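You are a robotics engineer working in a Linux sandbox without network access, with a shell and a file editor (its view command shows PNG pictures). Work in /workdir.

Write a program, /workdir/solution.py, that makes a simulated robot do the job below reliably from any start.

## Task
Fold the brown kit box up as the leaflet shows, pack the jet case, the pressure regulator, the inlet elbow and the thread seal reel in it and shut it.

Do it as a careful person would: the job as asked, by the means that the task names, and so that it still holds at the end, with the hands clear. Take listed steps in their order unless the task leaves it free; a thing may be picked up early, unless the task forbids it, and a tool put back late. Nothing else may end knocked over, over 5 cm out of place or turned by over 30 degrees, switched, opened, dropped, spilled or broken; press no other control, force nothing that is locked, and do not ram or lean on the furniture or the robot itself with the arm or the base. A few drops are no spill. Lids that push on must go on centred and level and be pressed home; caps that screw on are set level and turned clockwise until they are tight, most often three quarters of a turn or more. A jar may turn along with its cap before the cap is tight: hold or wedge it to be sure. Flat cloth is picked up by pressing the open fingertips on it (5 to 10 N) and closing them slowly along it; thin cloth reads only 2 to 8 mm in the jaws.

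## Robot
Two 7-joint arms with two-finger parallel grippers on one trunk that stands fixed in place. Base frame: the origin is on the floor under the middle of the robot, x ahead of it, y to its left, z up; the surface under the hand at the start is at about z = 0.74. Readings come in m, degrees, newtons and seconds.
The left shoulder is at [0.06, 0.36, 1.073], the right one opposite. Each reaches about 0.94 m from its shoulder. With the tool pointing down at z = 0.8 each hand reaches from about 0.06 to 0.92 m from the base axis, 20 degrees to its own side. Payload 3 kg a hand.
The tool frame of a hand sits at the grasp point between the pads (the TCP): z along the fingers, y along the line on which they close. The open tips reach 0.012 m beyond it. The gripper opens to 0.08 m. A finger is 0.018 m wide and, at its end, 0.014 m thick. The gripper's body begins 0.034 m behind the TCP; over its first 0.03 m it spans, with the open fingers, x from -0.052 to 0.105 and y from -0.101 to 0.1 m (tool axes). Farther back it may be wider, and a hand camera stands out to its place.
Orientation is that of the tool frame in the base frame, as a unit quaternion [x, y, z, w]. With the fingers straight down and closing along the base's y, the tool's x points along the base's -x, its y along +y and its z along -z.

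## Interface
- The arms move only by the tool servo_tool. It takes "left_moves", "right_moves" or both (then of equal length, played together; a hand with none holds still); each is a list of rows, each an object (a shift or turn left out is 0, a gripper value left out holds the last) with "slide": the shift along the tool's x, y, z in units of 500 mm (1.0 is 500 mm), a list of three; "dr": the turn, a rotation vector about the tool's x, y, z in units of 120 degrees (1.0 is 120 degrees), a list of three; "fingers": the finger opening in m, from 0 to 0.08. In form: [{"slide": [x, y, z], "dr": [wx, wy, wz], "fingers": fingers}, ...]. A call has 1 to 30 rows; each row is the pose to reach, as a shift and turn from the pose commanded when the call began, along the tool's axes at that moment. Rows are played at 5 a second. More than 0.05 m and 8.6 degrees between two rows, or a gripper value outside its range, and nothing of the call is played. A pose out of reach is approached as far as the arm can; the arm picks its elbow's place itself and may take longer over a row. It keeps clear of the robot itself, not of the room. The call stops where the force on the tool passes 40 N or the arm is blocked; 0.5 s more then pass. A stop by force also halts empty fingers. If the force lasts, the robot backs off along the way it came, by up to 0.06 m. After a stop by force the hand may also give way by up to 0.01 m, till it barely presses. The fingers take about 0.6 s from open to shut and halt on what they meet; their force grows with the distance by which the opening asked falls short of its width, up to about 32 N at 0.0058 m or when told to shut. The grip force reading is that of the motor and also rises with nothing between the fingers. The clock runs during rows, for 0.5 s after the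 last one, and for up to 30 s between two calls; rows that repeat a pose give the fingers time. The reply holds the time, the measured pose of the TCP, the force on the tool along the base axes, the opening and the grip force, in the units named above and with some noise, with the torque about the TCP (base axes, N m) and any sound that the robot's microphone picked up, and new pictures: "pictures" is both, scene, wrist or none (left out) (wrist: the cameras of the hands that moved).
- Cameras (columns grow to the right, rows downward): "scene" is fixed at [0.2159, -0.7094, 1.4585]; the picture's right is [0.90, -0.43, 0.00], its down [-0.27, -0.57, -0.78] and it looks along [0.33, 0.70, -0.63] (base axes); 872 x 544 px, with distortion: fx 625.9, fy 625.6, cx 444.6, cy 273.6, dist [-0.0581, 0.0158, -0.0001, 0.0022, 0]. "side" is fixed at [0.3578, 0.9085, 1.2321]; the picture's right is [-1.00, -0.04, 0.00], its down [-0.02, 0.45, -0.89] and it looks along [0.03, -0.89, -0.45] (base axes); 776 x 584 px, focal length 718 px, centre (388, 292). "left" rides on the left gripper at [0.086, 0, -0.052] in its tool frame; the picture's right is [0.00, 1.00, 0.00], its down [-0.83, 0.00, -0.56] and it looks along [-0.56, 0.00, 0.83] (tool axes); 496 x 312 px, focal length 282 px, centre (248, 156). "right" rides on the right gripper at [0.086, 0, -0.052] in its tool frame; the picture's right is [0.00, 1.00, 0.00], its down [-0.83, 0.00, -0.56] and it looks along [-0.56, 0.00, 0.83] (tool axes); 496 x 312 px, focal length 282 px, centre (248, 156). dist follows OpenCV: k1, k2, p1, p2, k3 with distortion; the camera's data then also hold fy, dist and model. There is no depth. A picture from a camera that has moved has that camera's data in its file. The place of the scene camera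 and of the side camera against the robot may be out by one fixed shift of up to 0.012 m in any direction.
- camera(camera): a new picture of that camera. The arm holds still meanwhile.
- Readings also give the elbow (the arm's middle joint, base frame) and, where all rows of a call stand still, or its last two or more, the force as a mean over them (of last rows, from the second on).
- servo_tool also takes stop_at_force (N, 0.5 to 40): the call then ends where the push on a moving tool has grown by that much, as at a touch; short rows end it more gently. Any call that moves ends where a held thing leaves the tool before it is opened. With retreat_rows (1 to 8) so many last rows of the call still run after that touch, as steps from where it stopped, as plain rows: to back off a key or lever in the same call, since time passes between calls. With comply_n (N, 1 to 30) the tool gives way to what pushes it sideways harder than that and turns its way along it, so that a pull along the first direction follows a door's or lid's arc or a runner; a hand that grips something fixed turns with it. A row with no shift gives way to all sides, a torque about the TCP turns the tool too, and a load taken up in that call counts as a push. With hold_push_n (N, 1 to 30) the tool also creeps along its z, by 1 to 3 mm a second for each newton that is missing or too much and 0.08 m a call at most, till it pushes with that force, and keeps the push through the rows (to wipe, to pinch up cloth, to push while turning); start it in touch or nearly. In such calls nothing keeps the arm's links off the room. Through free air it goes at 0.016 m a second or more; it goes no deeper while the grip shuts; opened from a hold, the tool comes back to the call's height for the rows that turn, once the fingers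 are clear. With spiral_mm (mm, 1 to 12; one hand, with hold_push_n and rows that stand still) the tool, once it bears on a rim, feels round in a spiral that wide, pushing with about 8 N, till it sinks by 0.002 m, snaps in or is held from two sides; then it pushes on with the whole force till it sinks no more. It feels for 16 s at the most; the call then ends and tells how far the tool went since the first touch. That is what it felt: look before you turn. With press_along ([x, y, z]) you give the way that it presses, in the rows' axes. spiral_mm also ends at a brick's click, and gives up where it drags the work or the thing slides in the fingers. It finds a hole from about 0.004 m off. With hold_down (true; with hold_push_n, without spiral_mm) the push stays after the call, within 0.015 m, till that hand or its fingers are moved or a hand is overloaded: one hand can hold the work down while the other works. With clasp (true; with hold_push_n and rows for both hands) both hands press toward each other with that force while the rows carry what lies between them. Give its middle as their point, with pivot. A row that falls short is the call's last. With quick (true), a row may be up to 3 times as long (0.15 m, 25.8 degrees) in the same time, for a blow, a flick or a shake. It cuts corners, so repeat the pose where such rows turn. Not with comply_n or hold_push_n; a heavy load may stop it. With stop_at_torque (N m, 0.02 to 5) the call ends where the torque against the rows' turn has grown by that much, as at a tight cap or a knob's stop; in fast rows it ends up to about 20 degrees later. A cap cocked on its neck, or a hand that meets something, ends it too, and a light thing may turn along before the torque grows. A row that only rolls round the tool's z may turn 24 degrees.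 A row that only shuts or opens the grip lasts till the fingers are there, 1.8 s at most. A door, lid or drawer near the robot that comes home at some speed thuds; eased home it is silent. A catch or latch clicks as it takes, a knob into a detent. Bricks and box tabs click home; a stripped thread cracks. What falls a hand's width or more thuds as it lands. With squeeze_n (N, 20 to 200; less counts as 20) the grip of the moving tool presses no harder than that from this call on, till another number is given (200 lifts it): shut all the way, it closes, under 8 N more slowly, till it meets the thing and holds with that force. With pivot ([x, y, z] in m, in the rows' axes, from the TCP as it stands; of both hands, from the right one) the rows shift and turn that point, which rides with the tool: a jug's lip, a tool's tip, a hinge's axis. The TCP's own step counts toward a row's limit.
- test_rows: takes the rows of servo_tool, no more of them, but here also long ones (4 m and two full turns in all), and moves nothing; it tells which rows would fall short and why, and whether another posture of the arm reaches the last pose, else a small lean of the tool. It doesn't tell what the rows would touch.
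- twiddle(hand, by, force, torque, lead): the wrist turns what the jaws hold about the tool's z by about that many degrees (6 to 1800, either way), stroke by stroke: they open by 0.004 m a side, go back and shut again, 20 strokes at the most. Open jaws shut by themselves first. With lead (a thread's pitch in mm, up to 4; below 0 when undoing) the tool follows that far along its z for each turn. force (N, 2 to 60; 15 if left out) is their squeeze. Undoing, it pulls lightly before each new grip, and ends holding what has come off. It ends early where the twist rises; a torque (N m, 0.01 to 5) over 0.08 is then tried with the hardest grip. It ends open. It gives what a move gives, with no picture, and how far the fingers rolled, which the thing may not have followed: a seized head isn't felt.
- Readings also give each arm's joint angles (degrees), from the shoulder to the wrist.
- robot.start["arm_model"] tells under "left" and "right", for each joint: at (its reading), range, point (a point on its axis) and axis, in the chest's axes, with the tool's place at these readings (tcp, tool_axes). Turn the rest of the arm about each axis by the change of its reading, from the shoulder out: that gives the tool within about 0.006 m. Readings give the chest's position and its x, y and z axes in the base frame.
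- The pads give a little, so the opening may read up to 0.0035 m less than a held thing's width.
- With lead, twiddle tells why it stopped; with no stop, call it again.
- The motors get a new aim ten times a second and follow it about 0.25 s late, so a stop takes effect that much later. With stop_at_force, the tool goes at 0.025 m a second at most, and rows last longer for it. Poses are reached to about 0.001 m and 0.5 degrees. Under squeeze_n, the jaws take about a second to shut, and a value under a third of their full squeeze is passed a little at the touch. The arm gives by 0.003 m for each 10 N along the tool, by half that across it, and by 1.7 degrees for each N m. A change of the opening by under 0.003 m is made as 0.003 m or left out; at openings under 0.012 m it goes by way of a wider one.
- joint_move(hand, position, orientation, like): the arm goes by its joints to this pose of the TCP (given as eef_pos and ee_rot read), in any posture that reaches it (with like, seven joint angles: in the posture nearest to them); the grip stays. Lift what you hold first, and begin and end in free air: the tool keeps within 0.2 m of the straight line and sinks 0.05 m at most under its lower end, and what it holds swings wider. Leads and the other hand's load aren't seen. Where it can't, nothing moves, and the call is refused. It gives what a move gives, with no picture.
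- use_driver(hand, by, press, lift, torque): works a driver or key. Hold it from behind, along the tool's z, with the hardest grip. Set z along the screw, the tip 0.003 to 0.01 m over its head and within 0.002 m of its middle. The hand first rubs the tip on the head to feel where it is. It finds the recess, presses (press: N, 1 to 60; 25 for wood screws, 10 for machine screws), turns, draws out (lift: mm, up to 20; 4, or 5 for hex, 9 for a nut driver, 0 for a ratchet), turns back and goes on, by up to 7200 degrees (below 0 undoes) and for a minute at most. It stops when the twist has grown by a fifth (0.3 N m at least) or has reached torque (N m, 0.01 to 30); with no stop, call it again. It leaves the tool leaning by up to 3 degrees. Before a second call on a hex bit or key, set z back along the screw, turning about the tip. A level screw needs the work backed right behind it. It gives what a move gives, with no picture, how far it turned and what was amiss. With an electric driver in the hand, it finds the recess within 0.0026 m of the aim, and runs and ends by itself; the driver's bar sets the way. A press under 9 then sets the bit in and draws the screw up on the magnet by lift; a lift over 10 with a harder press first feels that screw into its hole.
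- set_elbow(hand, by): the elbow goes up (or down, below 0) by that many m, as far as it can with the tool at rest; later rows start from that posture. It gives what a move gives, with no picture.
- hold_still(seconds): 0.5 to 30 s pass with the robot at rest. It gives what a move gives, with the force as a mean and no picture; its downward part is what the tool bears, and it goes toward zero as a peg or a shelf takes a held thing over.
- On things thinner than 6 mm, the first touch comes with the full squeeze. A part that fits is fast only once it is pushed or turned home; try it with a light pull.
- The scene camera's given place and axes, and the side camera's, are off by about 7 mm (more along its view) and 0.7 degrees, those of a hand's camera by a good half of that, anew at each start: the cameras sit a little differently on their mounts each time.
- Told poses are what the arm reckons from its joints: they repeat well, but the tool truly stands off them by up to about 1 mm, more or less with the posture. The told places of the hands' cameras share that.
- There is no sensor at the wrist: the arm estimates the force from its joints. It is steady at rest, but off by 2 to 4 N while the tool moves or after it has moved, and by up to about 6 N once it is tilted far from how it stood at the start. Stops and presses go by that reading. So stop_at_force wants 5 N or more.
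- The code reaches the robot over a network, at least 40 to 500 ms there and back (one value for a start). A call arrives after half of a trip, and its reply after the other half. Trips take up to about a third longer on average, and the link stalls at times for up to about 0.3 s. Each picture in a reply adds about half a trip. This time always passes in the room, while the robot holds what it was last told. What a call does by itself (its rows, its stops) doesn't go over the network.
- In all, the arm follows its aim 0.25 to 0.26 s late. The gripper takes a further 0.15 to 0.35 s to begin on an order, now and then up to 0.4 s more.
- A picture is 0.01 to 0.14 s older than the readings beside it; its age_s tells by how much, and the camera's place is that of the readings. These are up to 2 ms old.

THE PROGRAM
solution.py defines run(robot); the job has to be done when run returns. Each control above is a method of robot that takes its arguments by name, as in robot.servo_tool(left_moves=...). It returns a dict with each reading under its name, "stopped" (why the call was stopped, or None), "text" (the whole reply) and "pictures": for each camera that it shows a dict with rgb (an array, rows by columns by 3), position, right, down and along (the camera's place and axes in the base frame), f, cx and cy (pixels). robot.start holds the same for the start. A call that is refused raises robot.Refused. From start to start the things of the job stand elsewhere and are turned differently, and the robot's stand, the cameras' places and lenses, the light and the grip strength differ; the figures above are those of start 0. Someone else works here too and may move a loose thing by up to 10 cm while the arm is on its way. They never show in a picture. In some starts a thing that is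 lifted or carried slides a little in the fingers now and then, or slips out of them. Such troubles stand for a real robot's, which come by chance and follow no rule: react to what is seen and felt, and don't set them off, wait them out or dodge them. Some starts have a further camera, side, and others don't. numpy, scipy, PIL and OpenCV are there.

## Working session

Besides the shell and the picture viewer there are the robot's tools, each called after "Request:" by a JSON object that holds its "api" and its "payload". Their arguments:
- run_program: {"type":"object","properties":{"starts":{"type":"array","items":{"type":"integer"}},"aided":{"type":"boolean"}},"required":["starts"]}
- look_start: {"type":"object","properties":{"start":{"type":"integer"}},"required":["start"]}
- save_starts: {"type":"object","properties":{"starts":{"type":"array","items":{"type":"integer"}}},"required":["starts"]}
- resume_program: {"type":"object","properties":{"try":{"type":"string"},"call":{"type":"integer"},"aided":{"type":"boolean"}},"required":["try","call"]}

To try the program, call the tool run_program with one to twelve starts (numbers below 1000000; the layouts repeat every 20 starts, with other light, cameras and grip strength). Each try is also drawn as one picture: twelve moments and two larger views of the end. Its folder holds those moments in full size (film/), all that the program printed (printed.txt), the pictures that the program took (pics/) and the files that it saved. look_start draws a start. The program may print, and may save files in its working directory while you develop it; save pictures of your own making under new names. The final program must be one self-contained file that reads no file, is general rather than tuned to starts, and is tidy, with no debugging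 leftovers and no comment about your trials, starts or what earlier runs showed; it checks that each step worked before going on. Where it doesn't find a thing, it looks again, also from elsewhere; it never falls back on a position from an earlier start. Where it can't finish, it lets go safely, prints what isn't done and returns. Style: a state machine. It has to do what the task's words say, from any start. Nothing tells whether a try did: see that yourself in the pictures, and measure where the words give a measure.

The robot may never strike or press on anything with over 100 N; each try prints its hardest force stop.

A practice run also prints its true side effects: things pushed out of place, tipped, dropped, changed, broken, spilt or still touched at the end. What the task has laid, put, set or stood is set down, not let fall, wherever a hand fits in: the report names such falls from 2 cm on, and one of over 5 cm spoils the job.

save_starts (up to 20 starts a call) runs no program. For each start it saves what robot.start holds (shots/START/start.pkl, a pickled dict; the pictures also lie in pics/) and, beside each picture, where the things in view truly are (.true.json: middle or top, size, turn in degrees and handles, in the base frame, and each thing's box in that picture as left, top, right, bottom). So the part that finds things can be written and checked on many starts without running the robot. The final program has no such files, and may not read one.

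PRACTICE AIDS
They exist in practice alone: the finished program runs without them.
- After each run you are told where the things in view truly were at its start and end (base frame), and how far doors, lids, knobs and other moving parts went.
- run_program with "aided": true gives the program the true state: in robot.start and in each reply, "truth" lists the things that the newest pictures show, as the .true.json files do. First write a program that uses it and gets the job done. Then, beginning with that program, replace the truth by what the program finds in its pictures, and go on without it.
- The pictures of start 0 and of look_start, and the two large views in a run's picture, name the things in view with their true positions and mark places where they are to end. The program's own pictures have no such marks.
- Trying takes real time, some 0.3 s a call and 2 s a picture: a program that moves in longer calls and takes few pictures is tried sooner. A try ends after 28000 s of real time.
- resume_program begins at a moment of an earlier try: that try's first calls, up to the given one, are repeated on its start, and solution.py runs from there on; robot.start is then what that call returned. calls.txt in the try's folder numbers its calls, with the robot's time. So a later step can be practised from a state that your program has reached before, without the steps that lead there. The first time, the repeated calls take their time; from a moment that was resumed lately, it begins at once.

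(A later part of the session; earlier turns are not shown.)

View /workdir/tmp/leaf.png

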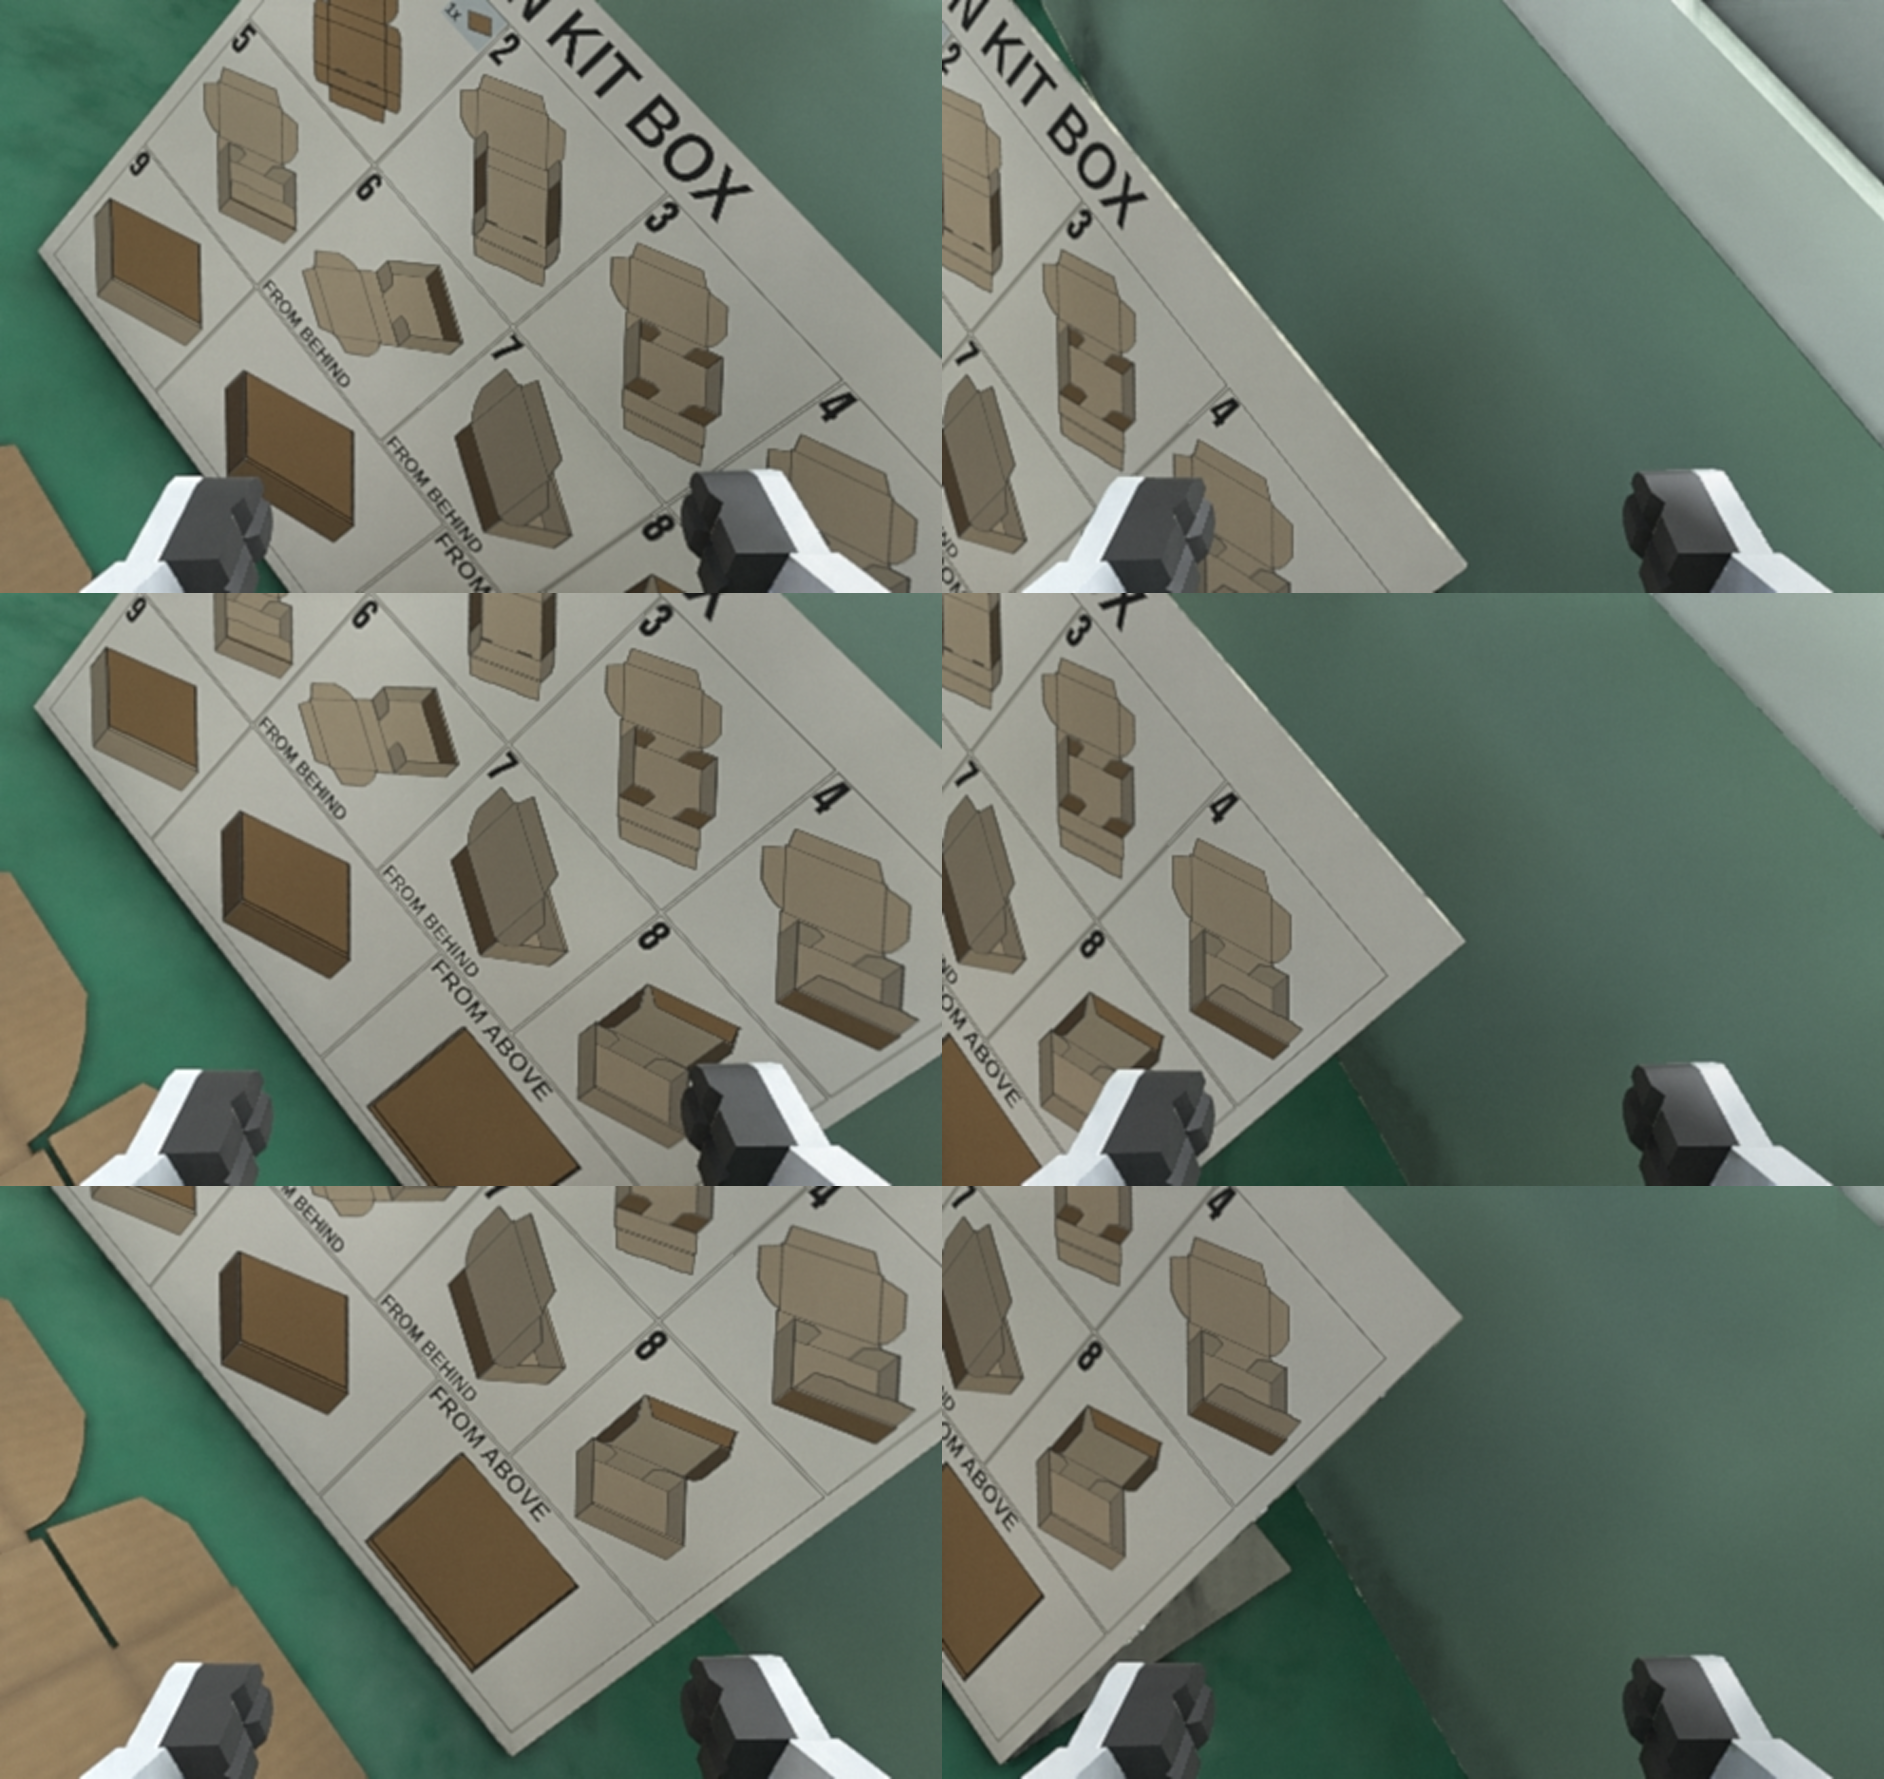

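```bash
cd /workdir; cat > util.py <<'EOF'
import pickle,cv2,numpy as np
def proj(p,P):
    d=P-p['position']; z=d@p['along']; x=d@p['right']/z; y=d@p['down']/z
    if 'dist' in p:
        k1,k2,p1,p2,k3=p['dist']; r2=x*x+y*y; k=1+k1*r2+k2*r2*r2+k3*r2**3
        x,y=x*k+2*p1*x*y+p2*(r2+2*x*x), y*k+p1*(r2+2*y*y)+2*p2*x*y
    return np.stack([p['cx']+p['f']*x,p['cy']+p.get('fy',p['f'])*y],-1),z
def rect(p,c,ex,ey,u0,u1,v0,v1,res):
    U,V=np.meshgrid(np.arange(u0,u1,res),np.arange(v1,v0,-res))
    P=c+U[...,None]*ex+V[...,None]*ey
    q,z=proj(p,P); q=(q-0.5).astype(np.float32)
    return cv2.remap(p['rgb'][:,:,::-1].copy(),q[...,0],q[...,1],cv2.INTER_CUBIC),q
EOF
python3 -c "
from util import *
L,T=pickle.load(open('runs/002_start6/blank.pkl','rb'))
c=np.array([0.509,-0.047,0.742]);yaw=np.radians(8)
ex=np.array([np.cos(yaw),np.sin(yaw),0]); ey=np.array([-np.sin(yaw),np.cos(yaw),0])
best=None
for p in L:
    im,q=rect(p,c,ex,ey,-0.17,0.17,-0.21,0.34,0.0004)
    w=np.hypot((q[...,0]-248)/248,(q[...,1]-130)/130); w[(q[...,1]>240)|(q[...,1]<1)|(q[...,0]<1)|(q[...,0]>494)]=99
    if best is None: best=im;bw=w
    else: m=w<bw; best[m]=im[m]; bw=np.minimum(w,bw)
best=cv2.convertScaleAbs(best,alpha=1.5)
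for u in range(-16,17,2):
    x=int(round((u*0.01+0.17)/0.0004)); cv2.line(best,(x,0),(x,8),(255,255,255)); cv2.putText(best,str(u),(x-8,22),0,0.4,(255,255,255))
for v in range(-20,34,2):
    y=int(round((0.34-v*0.01)/0.0004)); cv2.line(best,(0,y),(8,y),(255,255,255)); cv2.putText(best,str(v),(10,y+4),0,0.4,(255,255,255))
cv2.imwrite('tmp/blank.png',best)
L=pickle.load(open('runs/002_start6/leaf.pkl','rb'))
c=np.array([0.779,0.141,0.873]);yaw=np.radians(-79)
ex=np.array([np.cos(yaw),np.sin(yaw),0]); ey=np.array([-np.sin(yaw),np.cos(yaw),0])
up=ey*0.193+np.array([0,0,0.265]);up/=np.linalg.norm(up)
best=None
for p in L:
    im,q=rect(p,c,ex,up,-0.22,0.22,-0.17,0.17,0.00035)
    w=np.hypot((q[...,0]-248)/248,(q[...,1]-130)/130); w[(q[...,1]>240)|(q[...,1]<1)|(q[...,0]<1)|(q[...,0]>494)]=99
    if best is None: best=im;bw=w
    else: m=w<bw; best[m]=im[m]; bw=np.minimum(w,bw)
cv2.imwrite('tmp/leaf.png',cv2.convertScaleAbs(best,alpha=1.5))
"; tail -c 4500 runs/002_start6/printed.txt | head -c 1500; grep -n "clock" -A22 runs/002_start6/printed.txt | tail -24 | cut -c1-300
```

```text
dict_keys(['brown kit box', 'jet case', 'brown kit box inside', 'pressure regulator', 'inlet elbow', 'thread seal reel', 'brown kit box right lid wing', 'leaflet', 'brown kit box lid', 'brown kit box right back ear', 'brown kit box lid flap', 'brown kit box back wall', 'brown kit box inner wall', 'brown kit box wall top', 'brown kit box front wall', 'brown kit box left lid wing'])
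[ 0.190809   -0.98162718  0.        ] [0.57789931 0.11233225 0.80834018] [-0.7934887  -0.15423858  0.58871568]
taken
taken
taken
taken
taken
taken
taken
[{'name': 'brown kit box', 'centre': [0.509, -0.047, 0.741], 'size': [0.192, 0.156, 0.002], 'yaw': 8.0, 'tilt': 0, 'foot_top_z': [0.74, 0.742]}, {'name': 'jet case', 'centre': [0.464, -0.305, 0.75], 'size': [0.06, 0.036, 0.02], 'yaw': 32.0, 'tilt': 0, 'foot_top_z': [0.74, 0.76]}, {'name': 'brown kit box inside', 'top': [0.508, -0.046, 0.742], 'size': [0.166, 0.121], 'yaw': 8.0}, {'name': 'pressure regulator', 'centre': [0.327, -0.369, 0.751], 'size': [0.066, 0.04, 0.022], 'yaw': 8.0, 'tilt': 0, 'foot_top_z': [0.74, 0.762]}, {'name': 'inlet elbow', 'centre': [0.418, 0.354, 0.75], 'size': [0.042, 0.042, 0.021], 'yaw': -140.0, 'tilt': 0, 'foot_top_z': [0.74, 0.761]}, {'name': 'thread seal reel', 'centre': [0.323, 0.28, 0.749], 'size': [0.052, 0.049, 0.018], 'yaw': -104.0, 'tilt': 0, 'foot_top_z': [0.74, 0.758]}, {'name': 'leaflet', 'centre': [0.779, 0.141, 0.873], 'size': [0.42, 0.193, 0.265], 'yaw': -79.0, 'tilt': 0, 'foot_top_z': [0.74, 1.005]}, {'na
```

View /workdir/tmp/blank.png

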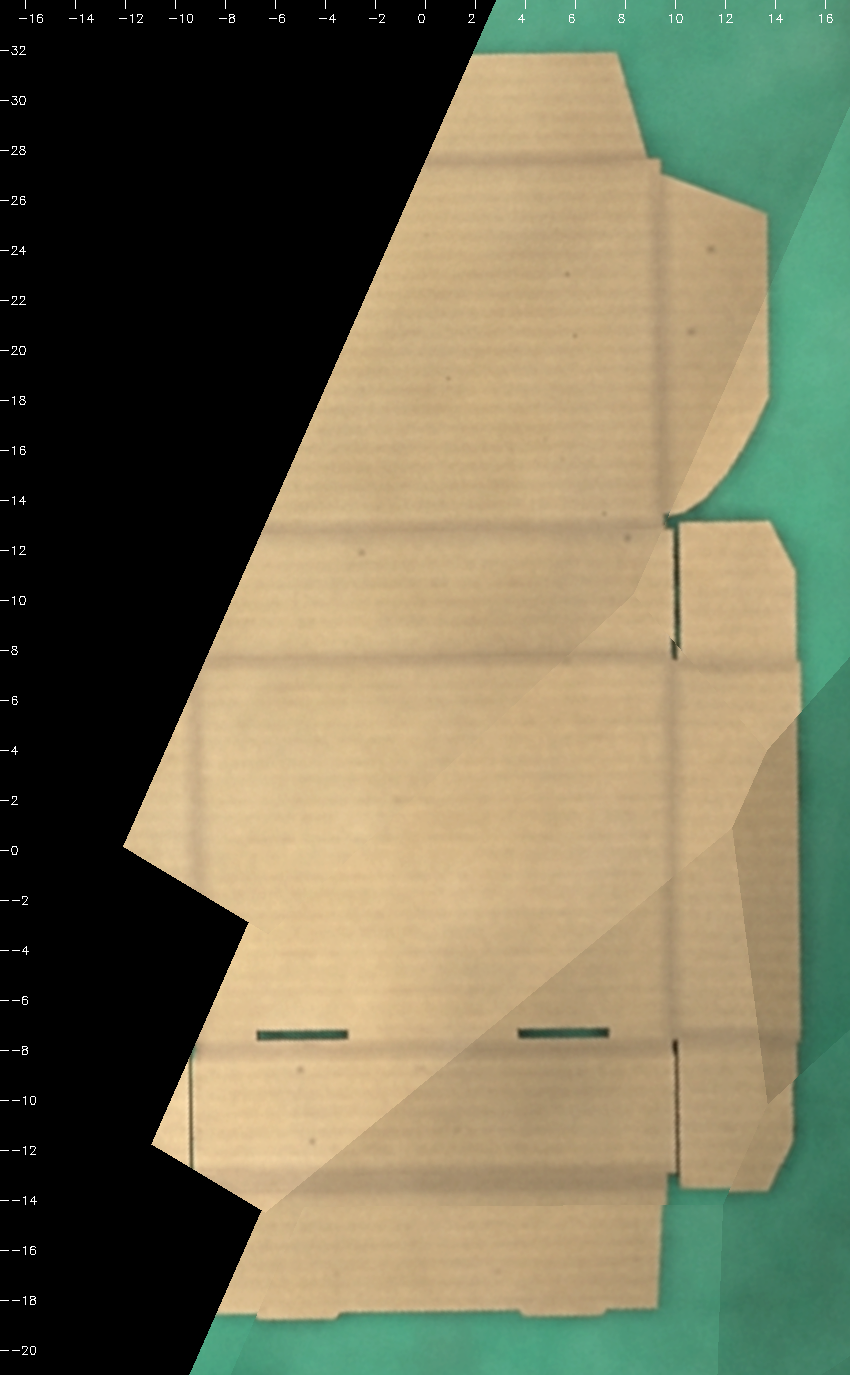

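View /workdir/tmp/leaf.png

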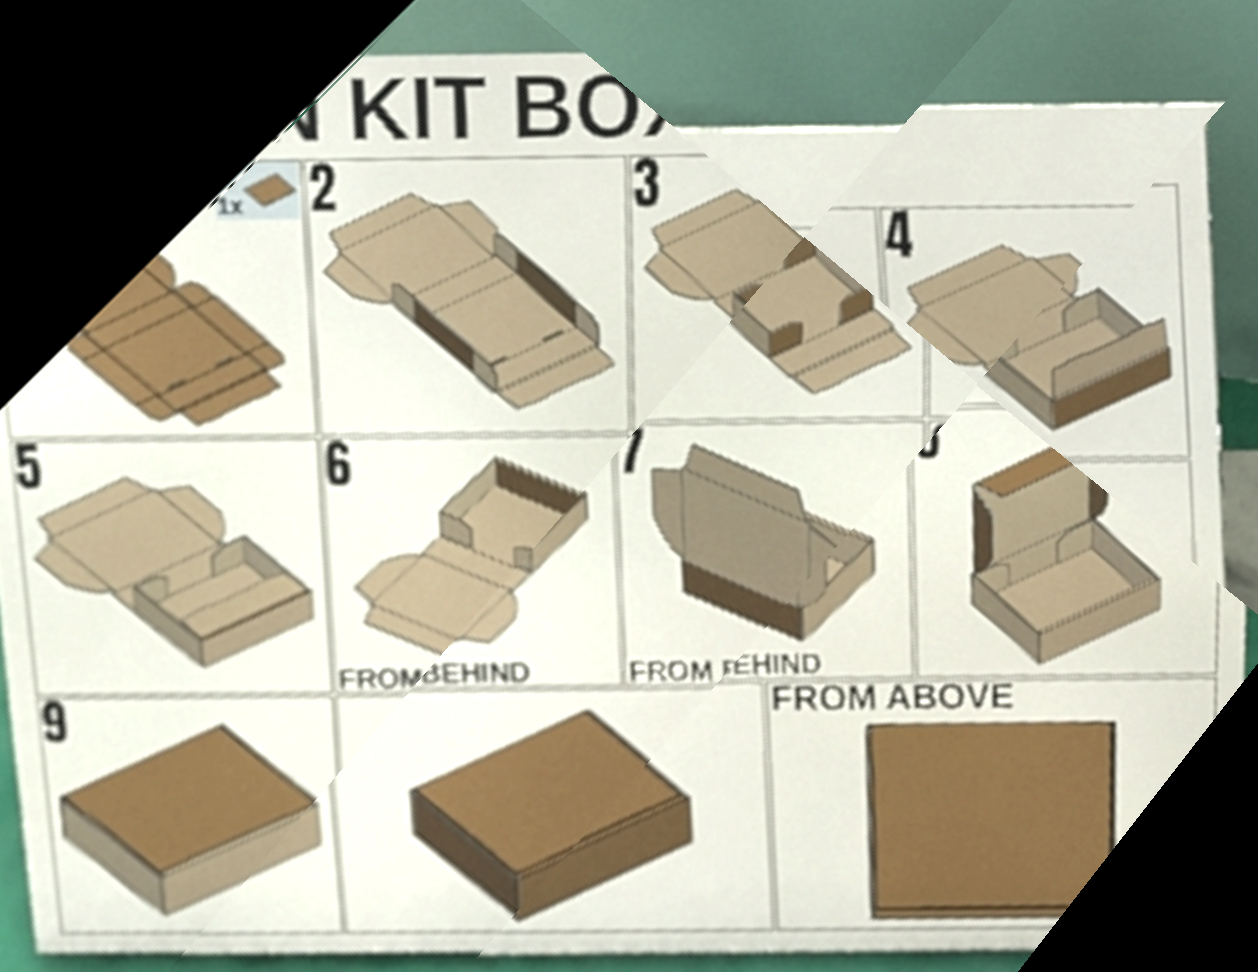

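```bash
cd /workdir
cat > lib0.py <<'EOF'
import numpy as np, cv2, pickle
from scipy.spatial.transform import Rotation as Rot
np.set_printoptions(precision=4,suppress=True,linewidth=200)
def unit(v):
    v=np.asarray(v,float); return v/np.linalg.norm(v)
def frame(z,x):
    z=unit(z); x=np.asarray(x,float); x=unit(x-z*(x@z)); return np.column_stack([x,np.cross(z,x),z])
def rot(axis,deg): return Rot.from_rotvec(unit(axis)*np.radians(deg)).as_matrix()
X,Y,Z=np.eye(3)
DOWN=frame(-Z,-X)
class Bot:
    def __init__(s,robot):
        s.r=robot; s.last=robot.start
        s.cmd={h:s.pose(h) for h in('left','right')}
    def pose(s,h): return np.array(s.last[h+'_eef_pos']),Rot.from_quat(s.last[h+'_ee_rot']).as_matrix()
    def F(s,h): return np.array(s.last[h+'_force'])
    def path(s,step=0.04,rs=8.0,g={},log=False,**kw):
        P={h:[s.cmd[h]]+list(kw.pop(h)) for h in('left','right') if h in kw}
        rows={h:[] for h in P}
        for i in range(len(next(iter(P.values())))-1):
            n=1
            for h,w in P.items():
                n=max(n,np.ceil(np.linalg.norm(w[i+1][0]-w[i][0])/step),np.ceil(np.degrees(Rot.from_matrix(w[i][1].T@w[i+1][1]).magnitude())/rs))
            for h,w in P.items():
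                rv=Rot.from_matrix(w[i][1].T@w[i+1][1]).as_rotvec()
                for k in range(1,int(n)+1):
                    rows[h].append((w[i][0]+(w[i+1][0]-w[i][0])*k/n,w[i][1]@Rot.from_rotvec(rv*k/n).as_matrix()))
        N=len(next(iter(rows.values()))); a=0
        while a<N:
            e=min(N,a+30)
            for h in P:
                for k in range(a,e):
                    if Rot.from_matrix(s.cmd[h][1].T@rows[h][k][1]).magnitude()>2.0: e=min(e,k);break
            args={}
            for h in P:
                p0,R0=s.cmd[h]; L=[]
                for p,R in rows[h][a:e]:
                    d={'slide':list(R0.T@(p-p0)/0.5),'dr':list(np.degrees(Rot.from_matrix(R0.T@R).as_rotvec())/120)}
                    if h in g: d['fingers']=g[h]
                    L.append(d)
                args[h+'_moves']=L
            s.last=s.r.servo_tool(**args,**kw)
            for h in P:
                s.cmd[h]=rows[h][e-1]
                p,R=s.pose(h); dp=p-s.cmd[h][0]; dr=np.degrees(Rot.from_matrix(R.T@s.cmd[h][1]).magnitude())
                if log or np.linalg.norm(dp)>0.005 and not s.last['stopped'] or dr>2: print(h,'err',dp*1000,round(dr,2),'F',s.F(h),s.last[h+'_joint angles'],s.last['text'].split('clock')[0][:200])
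                if s.last['stopped'] or 'hold_push_n' in kw or np.linalg.norm(dp)>0.008 or dr>3: s.cmd[h]=(p,R)
            if s.last['stopped']: break
            a=e
        return s.last
    def go(s,h,p,R=None,g=None,**kw):
        return s.path(**{h:[(np.array(p,float),s.cmd[h][1] if R is None else R)]},g={} if g is None else {h:g},**kw)
    def by(s,h,d,**kw): return s.go(h,s.cmd[h][0]+np.array(d),**kw)
    def grip(s,h,g,**kw): return s.by(h,[0,0,0],g=g,**kw)
    def truth(s,cams=('scene',)):
        T={}
        for c in cams:
            r=s.r.camera(camera=c)
            T.update({t['name'].replace('brown kit box ',''):t for t in r['truth']})
        return T
    def show(s,tag,cams=('scene',)):
        T=s.truth(cams); B=T.get('brown kit box',{})
        print(tag,'t',s.last['clock'],B.get('centre'),B.get('yaw'),B.get('tilt'),{n:t['now'] for n,t in T.items() if 'now' in t and abs(t['now'])>0.5})
        return T
EOF
cat > e2.py <<'EOF'
def run(robot):
    b=Bot(robot)
    h='left'; P=np.array([0.55,0.43,0.74])
    b.go(h,P+[0,0,0.1],DOWN,g=0.0,log=True)
    print(b.last['text'])
    def probe(R,tag,clear):
        b.go(h,P+[0,0,clear+0.03],None)
        b.go(h,P+[0,0,clear+0.03],R)
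        b.go(h,P+[0,0,clear],R,log=False)
        F0=b.F(h)
        r=b.go(h,P+[0,0,-0.005],R,stop_at_force=5,step=0.002)
        p,Rm=b.pose(h)
        print(tag,'h',round((p[2]-0.74)*1000,2),'n',Rm.T@-Z,'F',b.F(h)-F0,'M',r[h+'_wrist_torque'],r['stopped'],r[h+'_gripper_width'])
        return r
    r=probe(DOWN,'flat',0.02); print(r['text'])
    for a in (10,20,30,45,55,65,75): probe(DOWN@rot(Y,a),('y',a),0.025 if a<50 else 0.05)
    b.go(h,P+[0,0,0.1],None); b.go(h,P+[0,0,0.1],DOWN)
    for a in (-10,-20,-30,-40): probe(DOWN@rot(Y,a),('y',a),0.025 if a>-25 else 0.05)
    b.go(h,P+[0,0,0.1],None); b.go(h,P+[0,0,0.1],DOWN)
    for a in (10,20,30,45,-10,-20,-30,-45): probe(DOWN@rot(X,a),('x',a),0.025 if abs(a)<25 else 0.06)
    b.go(h,P+[0,0,0.1],None); b.go(h,P+[0,0,0.1],DOWN,g=0.08)
    for a in (0,10,20,30,45): probe(DOWN@rot(X,a),('open x',a),0.025+0.07*np.sin(np.radians(a)))
    b.go(h,P+[0,0,0.15],None); b.go(h,P+[0,0,0.15],DOWN,g=0.08)
EOF
cat lib0.py e2.py > solution.py
```

```text
(no output)
```

Request:
{"api": "run_program", "payload": {"starts": [6]}}

```text
start 6: the program crashed; ended at 73 s after 52 calls; force stops 1, the hardest at 40 N; side effects: none; picture: runs/003_start6/film.png
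truly, at the start (base frame, m): brown kit box middle [0.509, -0.047, 0.741], turned 8.0 degrees; jet case middle [0.464, -0.305, 0.75], turned 32.0 degrees; brown kit box inside top [0.508, -0.046, 0.742], turned 8.0 degrees; pressure regulator middle [0.327, -0.369, 0.751], turned 8.0 degrees; inlet elbow middle [0.418, 0.354, 0.75], turned -140.0 degrees; thread seal reel middle [0.323, 0.28, 0.749], turned -104.0 degrees; brown kit box right lid wing middle [0.591, 0.172, 0.741], turned to 0.0 degrees (shut 90.0, open 0.0); leaflet middle [0.779, 0.141, 0.873], turned -79.0 degrees; brown kit box lid middle [0.481, 0.153, 0.741], turned to 0.0 degrees (shut 90.0, open 0.0); brown kit box right back ear middle [0.615, 0.071, 0.741], turned to 0.0 degrees (shut 90.0, open 0.0); brown kit box lid flap middle [0.468, 0.247, 0.741], turned to 0.0 degrees (shut 90.0, open 0.0); brown kit box back wall middle [0.495, 0.055, 0.741], turned to -0.0 degrees (shut 90.0, open 0.0); brown kit box inner wall middle [0.53, -0.205, 0.741], turned to -0.0 degrees (shut 90.0, open 0.0); brown kit box wall top middle [0.526, -0.178, 0.741], turned to -0.0 degrees (shut 90.0, open 0.0); brown kit box front wall middle [0.523, -0.15, 0.741], turned to -0.0 degrees (shut 90.0, open 0.0); brown kit box left lid wing middle [0.37, 0.142, 0.741], turned to 0.0 degrees (shut 90.0, open 0.0)
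truly, at the end (base frame, m): brown kit box middle [0.509, -0.047, 0.741], turned 8.0 degrees; jet case middle [0.464, -0.305, 0.75], turned 32.0 degrees; brown kit box inside top [0.508, -0.046, 0.742], turned 8.0 degrees; pressure regulator middle [0.327, -0.369, 0.751], turned 8.0 degrees; inlet elbow middle [0.418, 0.354, 0.75], turned -140.0 degrees; thread seal reel middle [0.323, 0.28, 0.749], turned -104.0 degrees; brown kit box lid flap middle [0.468, 0.247, 0.741], turned to 0.0 degrees (shut 90.0, open 0.0); brown kit box right lid wing middle [0.591, 0.172, 0.741], turned to 0.0 degrees (shut 90.0, open 0.0); brown kit box lid middle [0.481, 0.153, 0.741], turned to 0.0 degrees (shut 90.0, open 0.0); brown kit box inner wall middle [0.53, -0.205, 0.741], turned to -0.0 degrees (shut 90.0, open 0.0); brown kit box wall top middle [0.526, -0.178, 0.741], turned to -0.0 degrees (shut 90.0, open 0.0); brown kit box front wall middle [0.523, -0.15, 0.741], turned to -0.0 degrees (shut 90.0, open 0.0); brown kit box left lid wing middle [0.37, 0.142, 0.741], turned to 0.0 degrees (shut 90.0, open 0.0); brown kit box right front ear middle [0.643, -0.134, 0.741], turned to -0.0 degrees (shut 90.0, open 0.0); brown kit box left front ear middle [0.403, -0.167, 0.741], turned to -0.0 degrees (shut 90.0, open 0.0); brown kit box right back ear middle [0.615, 0.071, 0.741], turned to 0.0 degrees (shut 90.0, open 0.0)
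truly, parts that move: brown kit box right lid wing turns from 90 (shut) to 0 (open) degrees: 0 at the start, 0 to 0 on the way, 0 at the end; brown kit box lid turns from 90 (shut) to 0 (open) degrees: 0 at the start, 0 to 0 on the way, 0 at the end; brown kit box right back ear turns from 90 (shut) to 0 (open) degrees: 0 at the start, 0 to 0 on the way, 0 at the end; brown kit box lid flap turns from 90 (shut) to 0 (open) degrees: 0 at the start, 0 to 0 on the way, 0 at the end; brown kit box back wall turns from 90 (shut) to 0 (open) degrees: -0 at the start, -0 to -0 on the way, -0 at the end; brown kit box inner wall turns from 90 (shut) to 0 (open) degrees: -0 at the start, -0 to -0 on the way, -0 at the end; brown kit box wall top turns from 90 (shut) to 0 (open) degrees: -0 at the start, -0 to -0 on the way, -0 at the end; brown kit box front wall turns from 90 (shut) to 0 (open) degrees: -0 at the start, -0 to -0 on the way, -0 at the end
 tool got 0.0
('y', 75) h 38.3 n [-0.9661 -0.0004  0.258 ] F [-0.6 -0.1  2.2] M [0.1, -0.35, 0.26] stopped in row 8 (left hand): the force on the tool changed by as much as was asked; the commanded pose now lies on the row's line, as far along as the tool got 0.0
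('y', -10) h 14.0 n [ 0.1695 -0.0036  0.9855] F [-0.6 -0.5  0.2] M [-0.11, 0.15, -0.01] stopped in row 9 (left hand): the force on the tool changed by as much as was asked; the commanded pose now lies on the row's line, as far along as the tool got 0.0
('y', -20) h 15.0 n [0.3426 0.0007 0.9395] F [ 0.  -0.1 -0.5] M [-0.15, 0.11, 0.11] stopped in row 8 (left hand): the force on the tool changed by as much as was asked; the commanded pose now lies on the row's line, as far along as the tool got 0.0
('y', -30) h 15.3 n [0.4948 0.0034 0.869 ] F [ 1.6 -1.2 -0.1] M [-0.05, 0.25, -0.08] stopped in row 19 (left hand): the force on the tool changed by as much as was asked; the commanded pose now lies on the row's line, as far along as the tool got 0.0
left err [-0.6  0.4  0.3] 4.99 F [2.4 1.  1.1] [-31.9, 27.4, 21.1, 152.7, 0.4, -32.4, -16.3] 
left err [-0.5  0.3 29.3] 4.99 F [2.3 0.9 1.4] [-31.8, 27.6, 21.0, 152.6, 0.4, -32.5, -16.4] 
left err [ 0.9512  0.7093 54.614 ] 3.48 F [3.  0.7 0. ] [-31.5, 28.6, 20.7, 152.1, 0.5, -32.9, -16.7] 
Traceback (most recent call last):
  File "solution.py", line 82, in run
    for a in (-10,-20,-30,-40): probe(DOWN@rot(Y,a),('y',a),0.025 if a>-25 else 0.05)
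                                ~~~~~^^^^^^^^^^^^^^^^^^^^^^^^^^^^^^^^^^^^^^^^^^^^^^^^
  File "solution.py", line 75, in probe
    r=b.go(h,P+[0,0,-0.005],R,stop_at_force=5,step=0.002)
  File "solution.py", line 52, in go
    return s.path(**{h:[(np.array(p,float),s.cmd[h][1] if R is None else R)]},g={} if g is None else {h:g},**kw)
           ~~~~~~^^^^^^^^^^^^^^^^^^^^^^^^^^^^^^^^^^^^^^^^^^^^^^^^^^^^^^^^^^^^^^^^^^^^^^^^^^^^^^^^^^^^^^^^^^^^^^^
  File "solution.py", line 42, in path
    s.last=s.r.servo_tool(**args,**kw)
           ~~~~~~~~~~~~~~^^^^^^^^^^^^^
Refused: row 1 steps farther than a row can; nothing moved
```

```bash
cd /workdir; cat $(ls -d runs/* | tail -1)/printed.txt | cut -c1-230
```

```text
left err [ 0.3 -0.1  0.4] 0.16 F [-0.4  0.   0.6] [-2.4, 15.5, -5.3, 138.3, 3.5, 26.3, -10.7] 
clock: 2.2
left_eef_pos: [0.5503, 0.4299, 0.8404]
left_ee_rot: [0.0, 1.0, -0.001, -0.001]
left_force: [-0.4, 0.0, 0.6]
left_wrist_torque: [-0.05, 0.0, -0.21]
left_gripper_width: 0.0
left_grip_force: 27.0
left_joint angles: [-2.4, 15.5, -5.3, 138.3, 3.5, 26.3, -10.7]
left_elbow: [0.223, 0.375, 1.3549]
right_eef_pos: [0.551, -0.2705, 1.0616]
right_ee_rot: [0.0, 1.0, 0.0, 0.0]
right_force: [0.8, -1.0, -0.1]
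right_wrist_torque: [0.31, 0.13, 0.06]
right_gripper_width: 0.08
right_grip_force: 0.0
right_joint angles: [5.6, -7.6, 4.6, 128.8, 0.7, 58.8, 9.8]
right_elbow: [0.0991, -0.3501, 1.3971]
left joints allow a turn about the tool's z of: [240.0, -170.0]
chest position: [0.0, -0.0001, 1.073]
chest axes: [[1.0, 0.0001, 0.0], [-0.0001, 1.0, 0.0002], [0.0, -0.0002, 1.0]]
flat h 12.5 n [0. 0. 1.] F [-0.3  0.6  0.4] M [-0.15, 0.1, -0.07] stopped in row 6 (left hand): the force on the tool passed its limit at 40 N (the readings are from after the stop); the commanded pose is now the measured one 0.00
clock: 6.8
left_eef_pos: [0.5497, 0.4304, 0.7525]
left_ee_rot: [-0.001, 1.0, 0.0, 0.0]
left_force: [0.5, 0.6, 0.8]
left_wrist_torque: [-0.15, 0.1, -0.07]
left_gripper_width: 0.0099
left_grip_force: 0.0
left_joint angles: [-4.1, 29.3, -3.2, 135.5, 5.8, 15.3, -12.3]
left_elbow: [0.2862, 0.381, 1.3079]
right_eef_pos: [0.5511, -0.2704, 1.0617]
right_ee_rot: [0.0, 1.0, 0.0, 0.0]
right_force: [-0.6, 0.3, -1.0]
right_wrist_torque: [0.1, -0.03, 0.02]
right_gripper_width: 0.08
right_grip_force: 0.2
right_joint angles: [5.6, -7.6, 4.6, 128.8, 0.7, 58.8, 9.8]
right_elbow: [0.0991, -0.3501, 1.3971]
left joints allow a turn about the tool's z of: [240.0, -170.0]
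chest position: [0.0, 0.0001, 1.073]
chest axes: [[1.0, 0.0, 0.0], [0.0, 1.0, 0.0], [0.0, 0.0, 1.0]]
stops so far: 1, the hardest at 40 N
stopped in row 6 (left hand): the force on the tool passed its limit at 40 N (the readings are from after the stop); the commanded pose is now the measured one
('y', 10) h 13.8 n [-0.1753  0.002   0.9845] F [-1.5  0.4  0.9] M [0.0, -0.03, 0.07] stopped in row 8 (left hand): the force on the tool changed by as much as was asked; the commanded pose now lies on the row's line, as far along 
('y', 20) h 14.4 n [-0.3408 -0.0023  0.9401] F [ 0.3  0.5 -1.1] M [-0.05, -0.16, 0.06] stopped in row 8 (left hand): the force on the tool changed by as much as was asked; the commanded pose now lies on the row's line, as far alon
('y', 30) h 15.1 n [-0.5019 -0.0019  0.8649] F [ 0.1 -0.7  0.2] M [0.15, -0.19, 0.04] stopped in row 8 (left hand): the force on the tool changed by as much as was asked; the commanded pose now lies on the row's line, as far along
('y', 45) h 14.7 n [-0.7074  0.0045  0.7068] F [ 0.1 -0.6  0.1] M [0.11, -0.11, 0.02] stopped in row 8 (left hand): the force on the tool changed by as much as was asked; the commanded pose now lies on the row's line, as far along
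('y', 55) h 16.5 n [-0.8158 -0.0045  0.5783] F [-0.3 -1.6 -0.2] M [0.06, -0.04, 0.09] stopped in row 19 (left hand): the force on the tool changed by as much as was asked; the commanded pose now lies on the row's line, as far alon
('y', 65) h 28.1 n [-0.9063  0.0022  0.4227] F [-0.6  0.1  0.9] M [0.27, -0.27, 0.05] stopped in row 13 (left hand): the force on the tool changed by as much as was asked; the commanded pose now lies on the row's line, as far alon
('y', 75) h 38.3 n [-0.9661 -0.0004  0.258 ] F [-0.6 -0.1  2.2] M [0.1, -0.35, 0.26] stopped in row 8 (left hand): the force on the tool changed by as much as was asked; the commanded pose now lies on the row's line, as far along 
('y', -10) h 14.0 n [ 0.1695 -0.0036  0.9855] F [-0.6 -0.5  0.2] M [-0.11, 0.15, -0.01] stopped in row 9 (left hand): the force on the tool changed by as much as was asked; the commanded pose now lies on the row's line, as far alo
('y', -20) h 15.0 n [0.3426 0.0007 0.9395] F [ 0.  -0.1 -0.5] M [-0.15, 0.11, 0.11] stopped in row 8 (left hand): the force on the tool changed by as much as was asked; the commanded pose now lies on the row's line, as far along a
('y', -30) h 15.3 n [0.4948 0.0034 0.869 ] F [ 1.6 -1.2 -0.1] M [-0.05, 0.25, -0.08] stopped in row 19 (left hand): the force on the tool changed by as much as was asked; the commanded pose now lies on the row's line, as far along
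left err [-0.6  0.4  0.3] 4.99 F [2.4 1.  1.1] [-31.9, 27.4, 21.1, 152.7, 0.4, -32.4, -16.3] 
left err [-0.5  0.3 29.3] 4.99 F [2.3 0.9 1.4] [-31.8, 27.6, 21.0, 152.6, 0.4, -32.5, -16.4] 
left err [ 0.9512  0.7093 54.614 ] 3.48 F [3.  0.7 0. ] [-31.5, 28.6, 20.7, 152.1, 0.5, -32.9, -16.7] 
Traceback (most recent call last):
  File "solution.py", line 82, in run
    for a in (-10,-20,-30,-40): probe(DOWN@rot(Y,a),('y',a),0.025 if a>-25 else 0.05)
                                ~~~~~^^^^^^^^^^^^^^^^^^^^^^^^^^^^^^^^^^^^^^^^^^^^^^^^
  File "solution.py", line 75, in probe
    r=b.go(h,P+[0,0,-0.005],R,stop_at_force=5,step=0.002)
  File "solution.py", line 52, in go
    return s.path(**{h:[(np.array(p,float),s.cmd[h][1] if R is None else R)]},g={} if g is None else {h:g},**kw)
           ~~~~~~^^^^^^^^^^^^^^^^^^^^^^^^^^^^^^^^^^^^^^^^^^^^^^^^^^^^^^^^^^^^^^^^^^^^^^^^^^^^^^^^^^^^^^^^^^^^^^^
  File "solution.py", line 42, in path
    s.last=s.r.servo_tool(**args,**kw)
           ~~~~~~~~~~~~~~^^^^^^^^^^^^^
Refused: row 1 steps farther than a row can; nothing moved
```

```bash
cd /workdir; ls runs/003_start6/film; python3 -c "
import cv2,glob,numpy as np,pickle
f=sorted(glob.glob('runs/003_start6/film/*'))
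print(cv2.imread(f[0]).shape)
a=[cv2.imread(f[i]) for i in (2,7)]
d=pickle.load(open('shots/0/start.pkl','rb'))['pictures']['side']['rgb'][:260,130:430,::-1]
e=pickle.load(open('shots/13/start.pkl','rb'))['pictures']['scene']['rgb'][100:300,240:470,::-1]
g=pickle.load(open('shots/16/start.pkl','rb'))['pictures']['scene']['rgb'][0:260,210:510,::-1]
cv2.imwrite('tmp/a.png',np.hstack([cv2.resize(x,(int(x.shape[1]*480/x.shape[0]),480),interpolation=cv2.INTER_CUBIC) for x in [a[1],d,g]]))
"
```

```text
00_0s.png
01_5s.png
02_12s.png
03_22s.png
04_27s.png
05_35s.png
06_41s.png
07_46s.png
08_52s.png
09_63s.png
10_68s.png
11_73s.png
(400, 640, 3)
```

View /workdir/tmp/a.png

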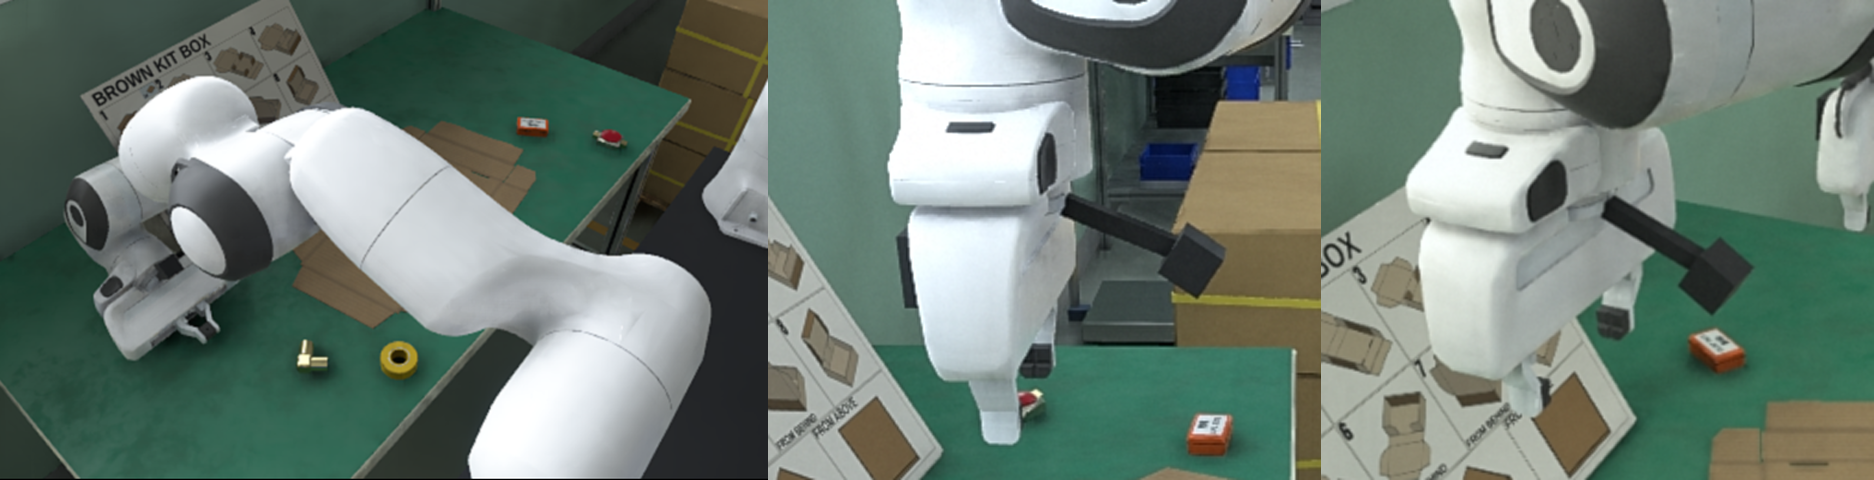

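```bash
cd /workdir
cat > e3.py <<'EOF'
def run(robot):
    b=Bot(robot)
    T={t['name'].replace('brown kit box ',''):t for t in robot.start['truth']}
    B=T['brown kit box']; C=np.array(B['centre']); C[2]=0.74; RB=rot(Z,B['yaw'])
    W=lambda *p: C+RB@np.array(p)
    # holder
    RL=RB@frame(-Z,Y)
    b.path(left=[(W(0,0.17,0.1),RL)],right=[(W(0.05,-0.15,0.2),RB@frame(-Z,-Y))],log=True)
    b.go('left',W(0,0.17,0.02),log=True)
    b.go('left',W(0,0.17,0.0145),log=True)
    b.go('left',W(0,0.17,0.0085),step=0.002,log=True)
    print(b.last['left_force'])
    for sx in (1,-1):
        RR=RB@rot(Y,2.5*sx)@frame(-Z,-Y)
        def tcp(x,z,y=-0.02):
            return W(x,y,z)-RR@np.array([0,0,0.012])-RB@rot(Y,2.5*sx)@np.array([sx*0.04,0,0])
        b.go('right',tcp(sx*0.152,0.12),RR,log=True)
        b.go('right',tcp(sx*0.152,0.01))
        b.go('right',tcp(sx*0.152,0.0005),step=0.003,log=True)
        b.go('right',tcp(sx*0.1455,0.0005),step=0.002,log=True)
        b.go('right',tcp(sx*0.143,0.004),step=0.002,log=True)
        b.show('lift')
        b.go('right',tcp(sx*0.139,0.012),step=0.002,log=True)
        b.show('lift')
        for A in ((60,90,110,130) if sx>0 else (150,)):
            pts=[(tcp(sx*(0.096+0.04*np.cos(np.radians(a))+0.002*np.sin(np.radians(a))),0.002+0.04*np.sin(np.radians(a))),RR) for a in np.linspace(30,A,8)]
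            b.path(right=pts,step=0.006,log=True)
            b.show(('at',A))
            b.path(right=[(p+RB@np.array([sx*0.004,0,0]),R) for p,R in pts[::-1]],step=0.006,log=True)
            b.show(('rel',A))
        b.go('right',tcp(sx*0.14,0.1))
        robot.hold_still(seconds=20)
        b.show('20s')
EOF
cat lib0.py e3.py > solution.py
```

```text
(no output)
```

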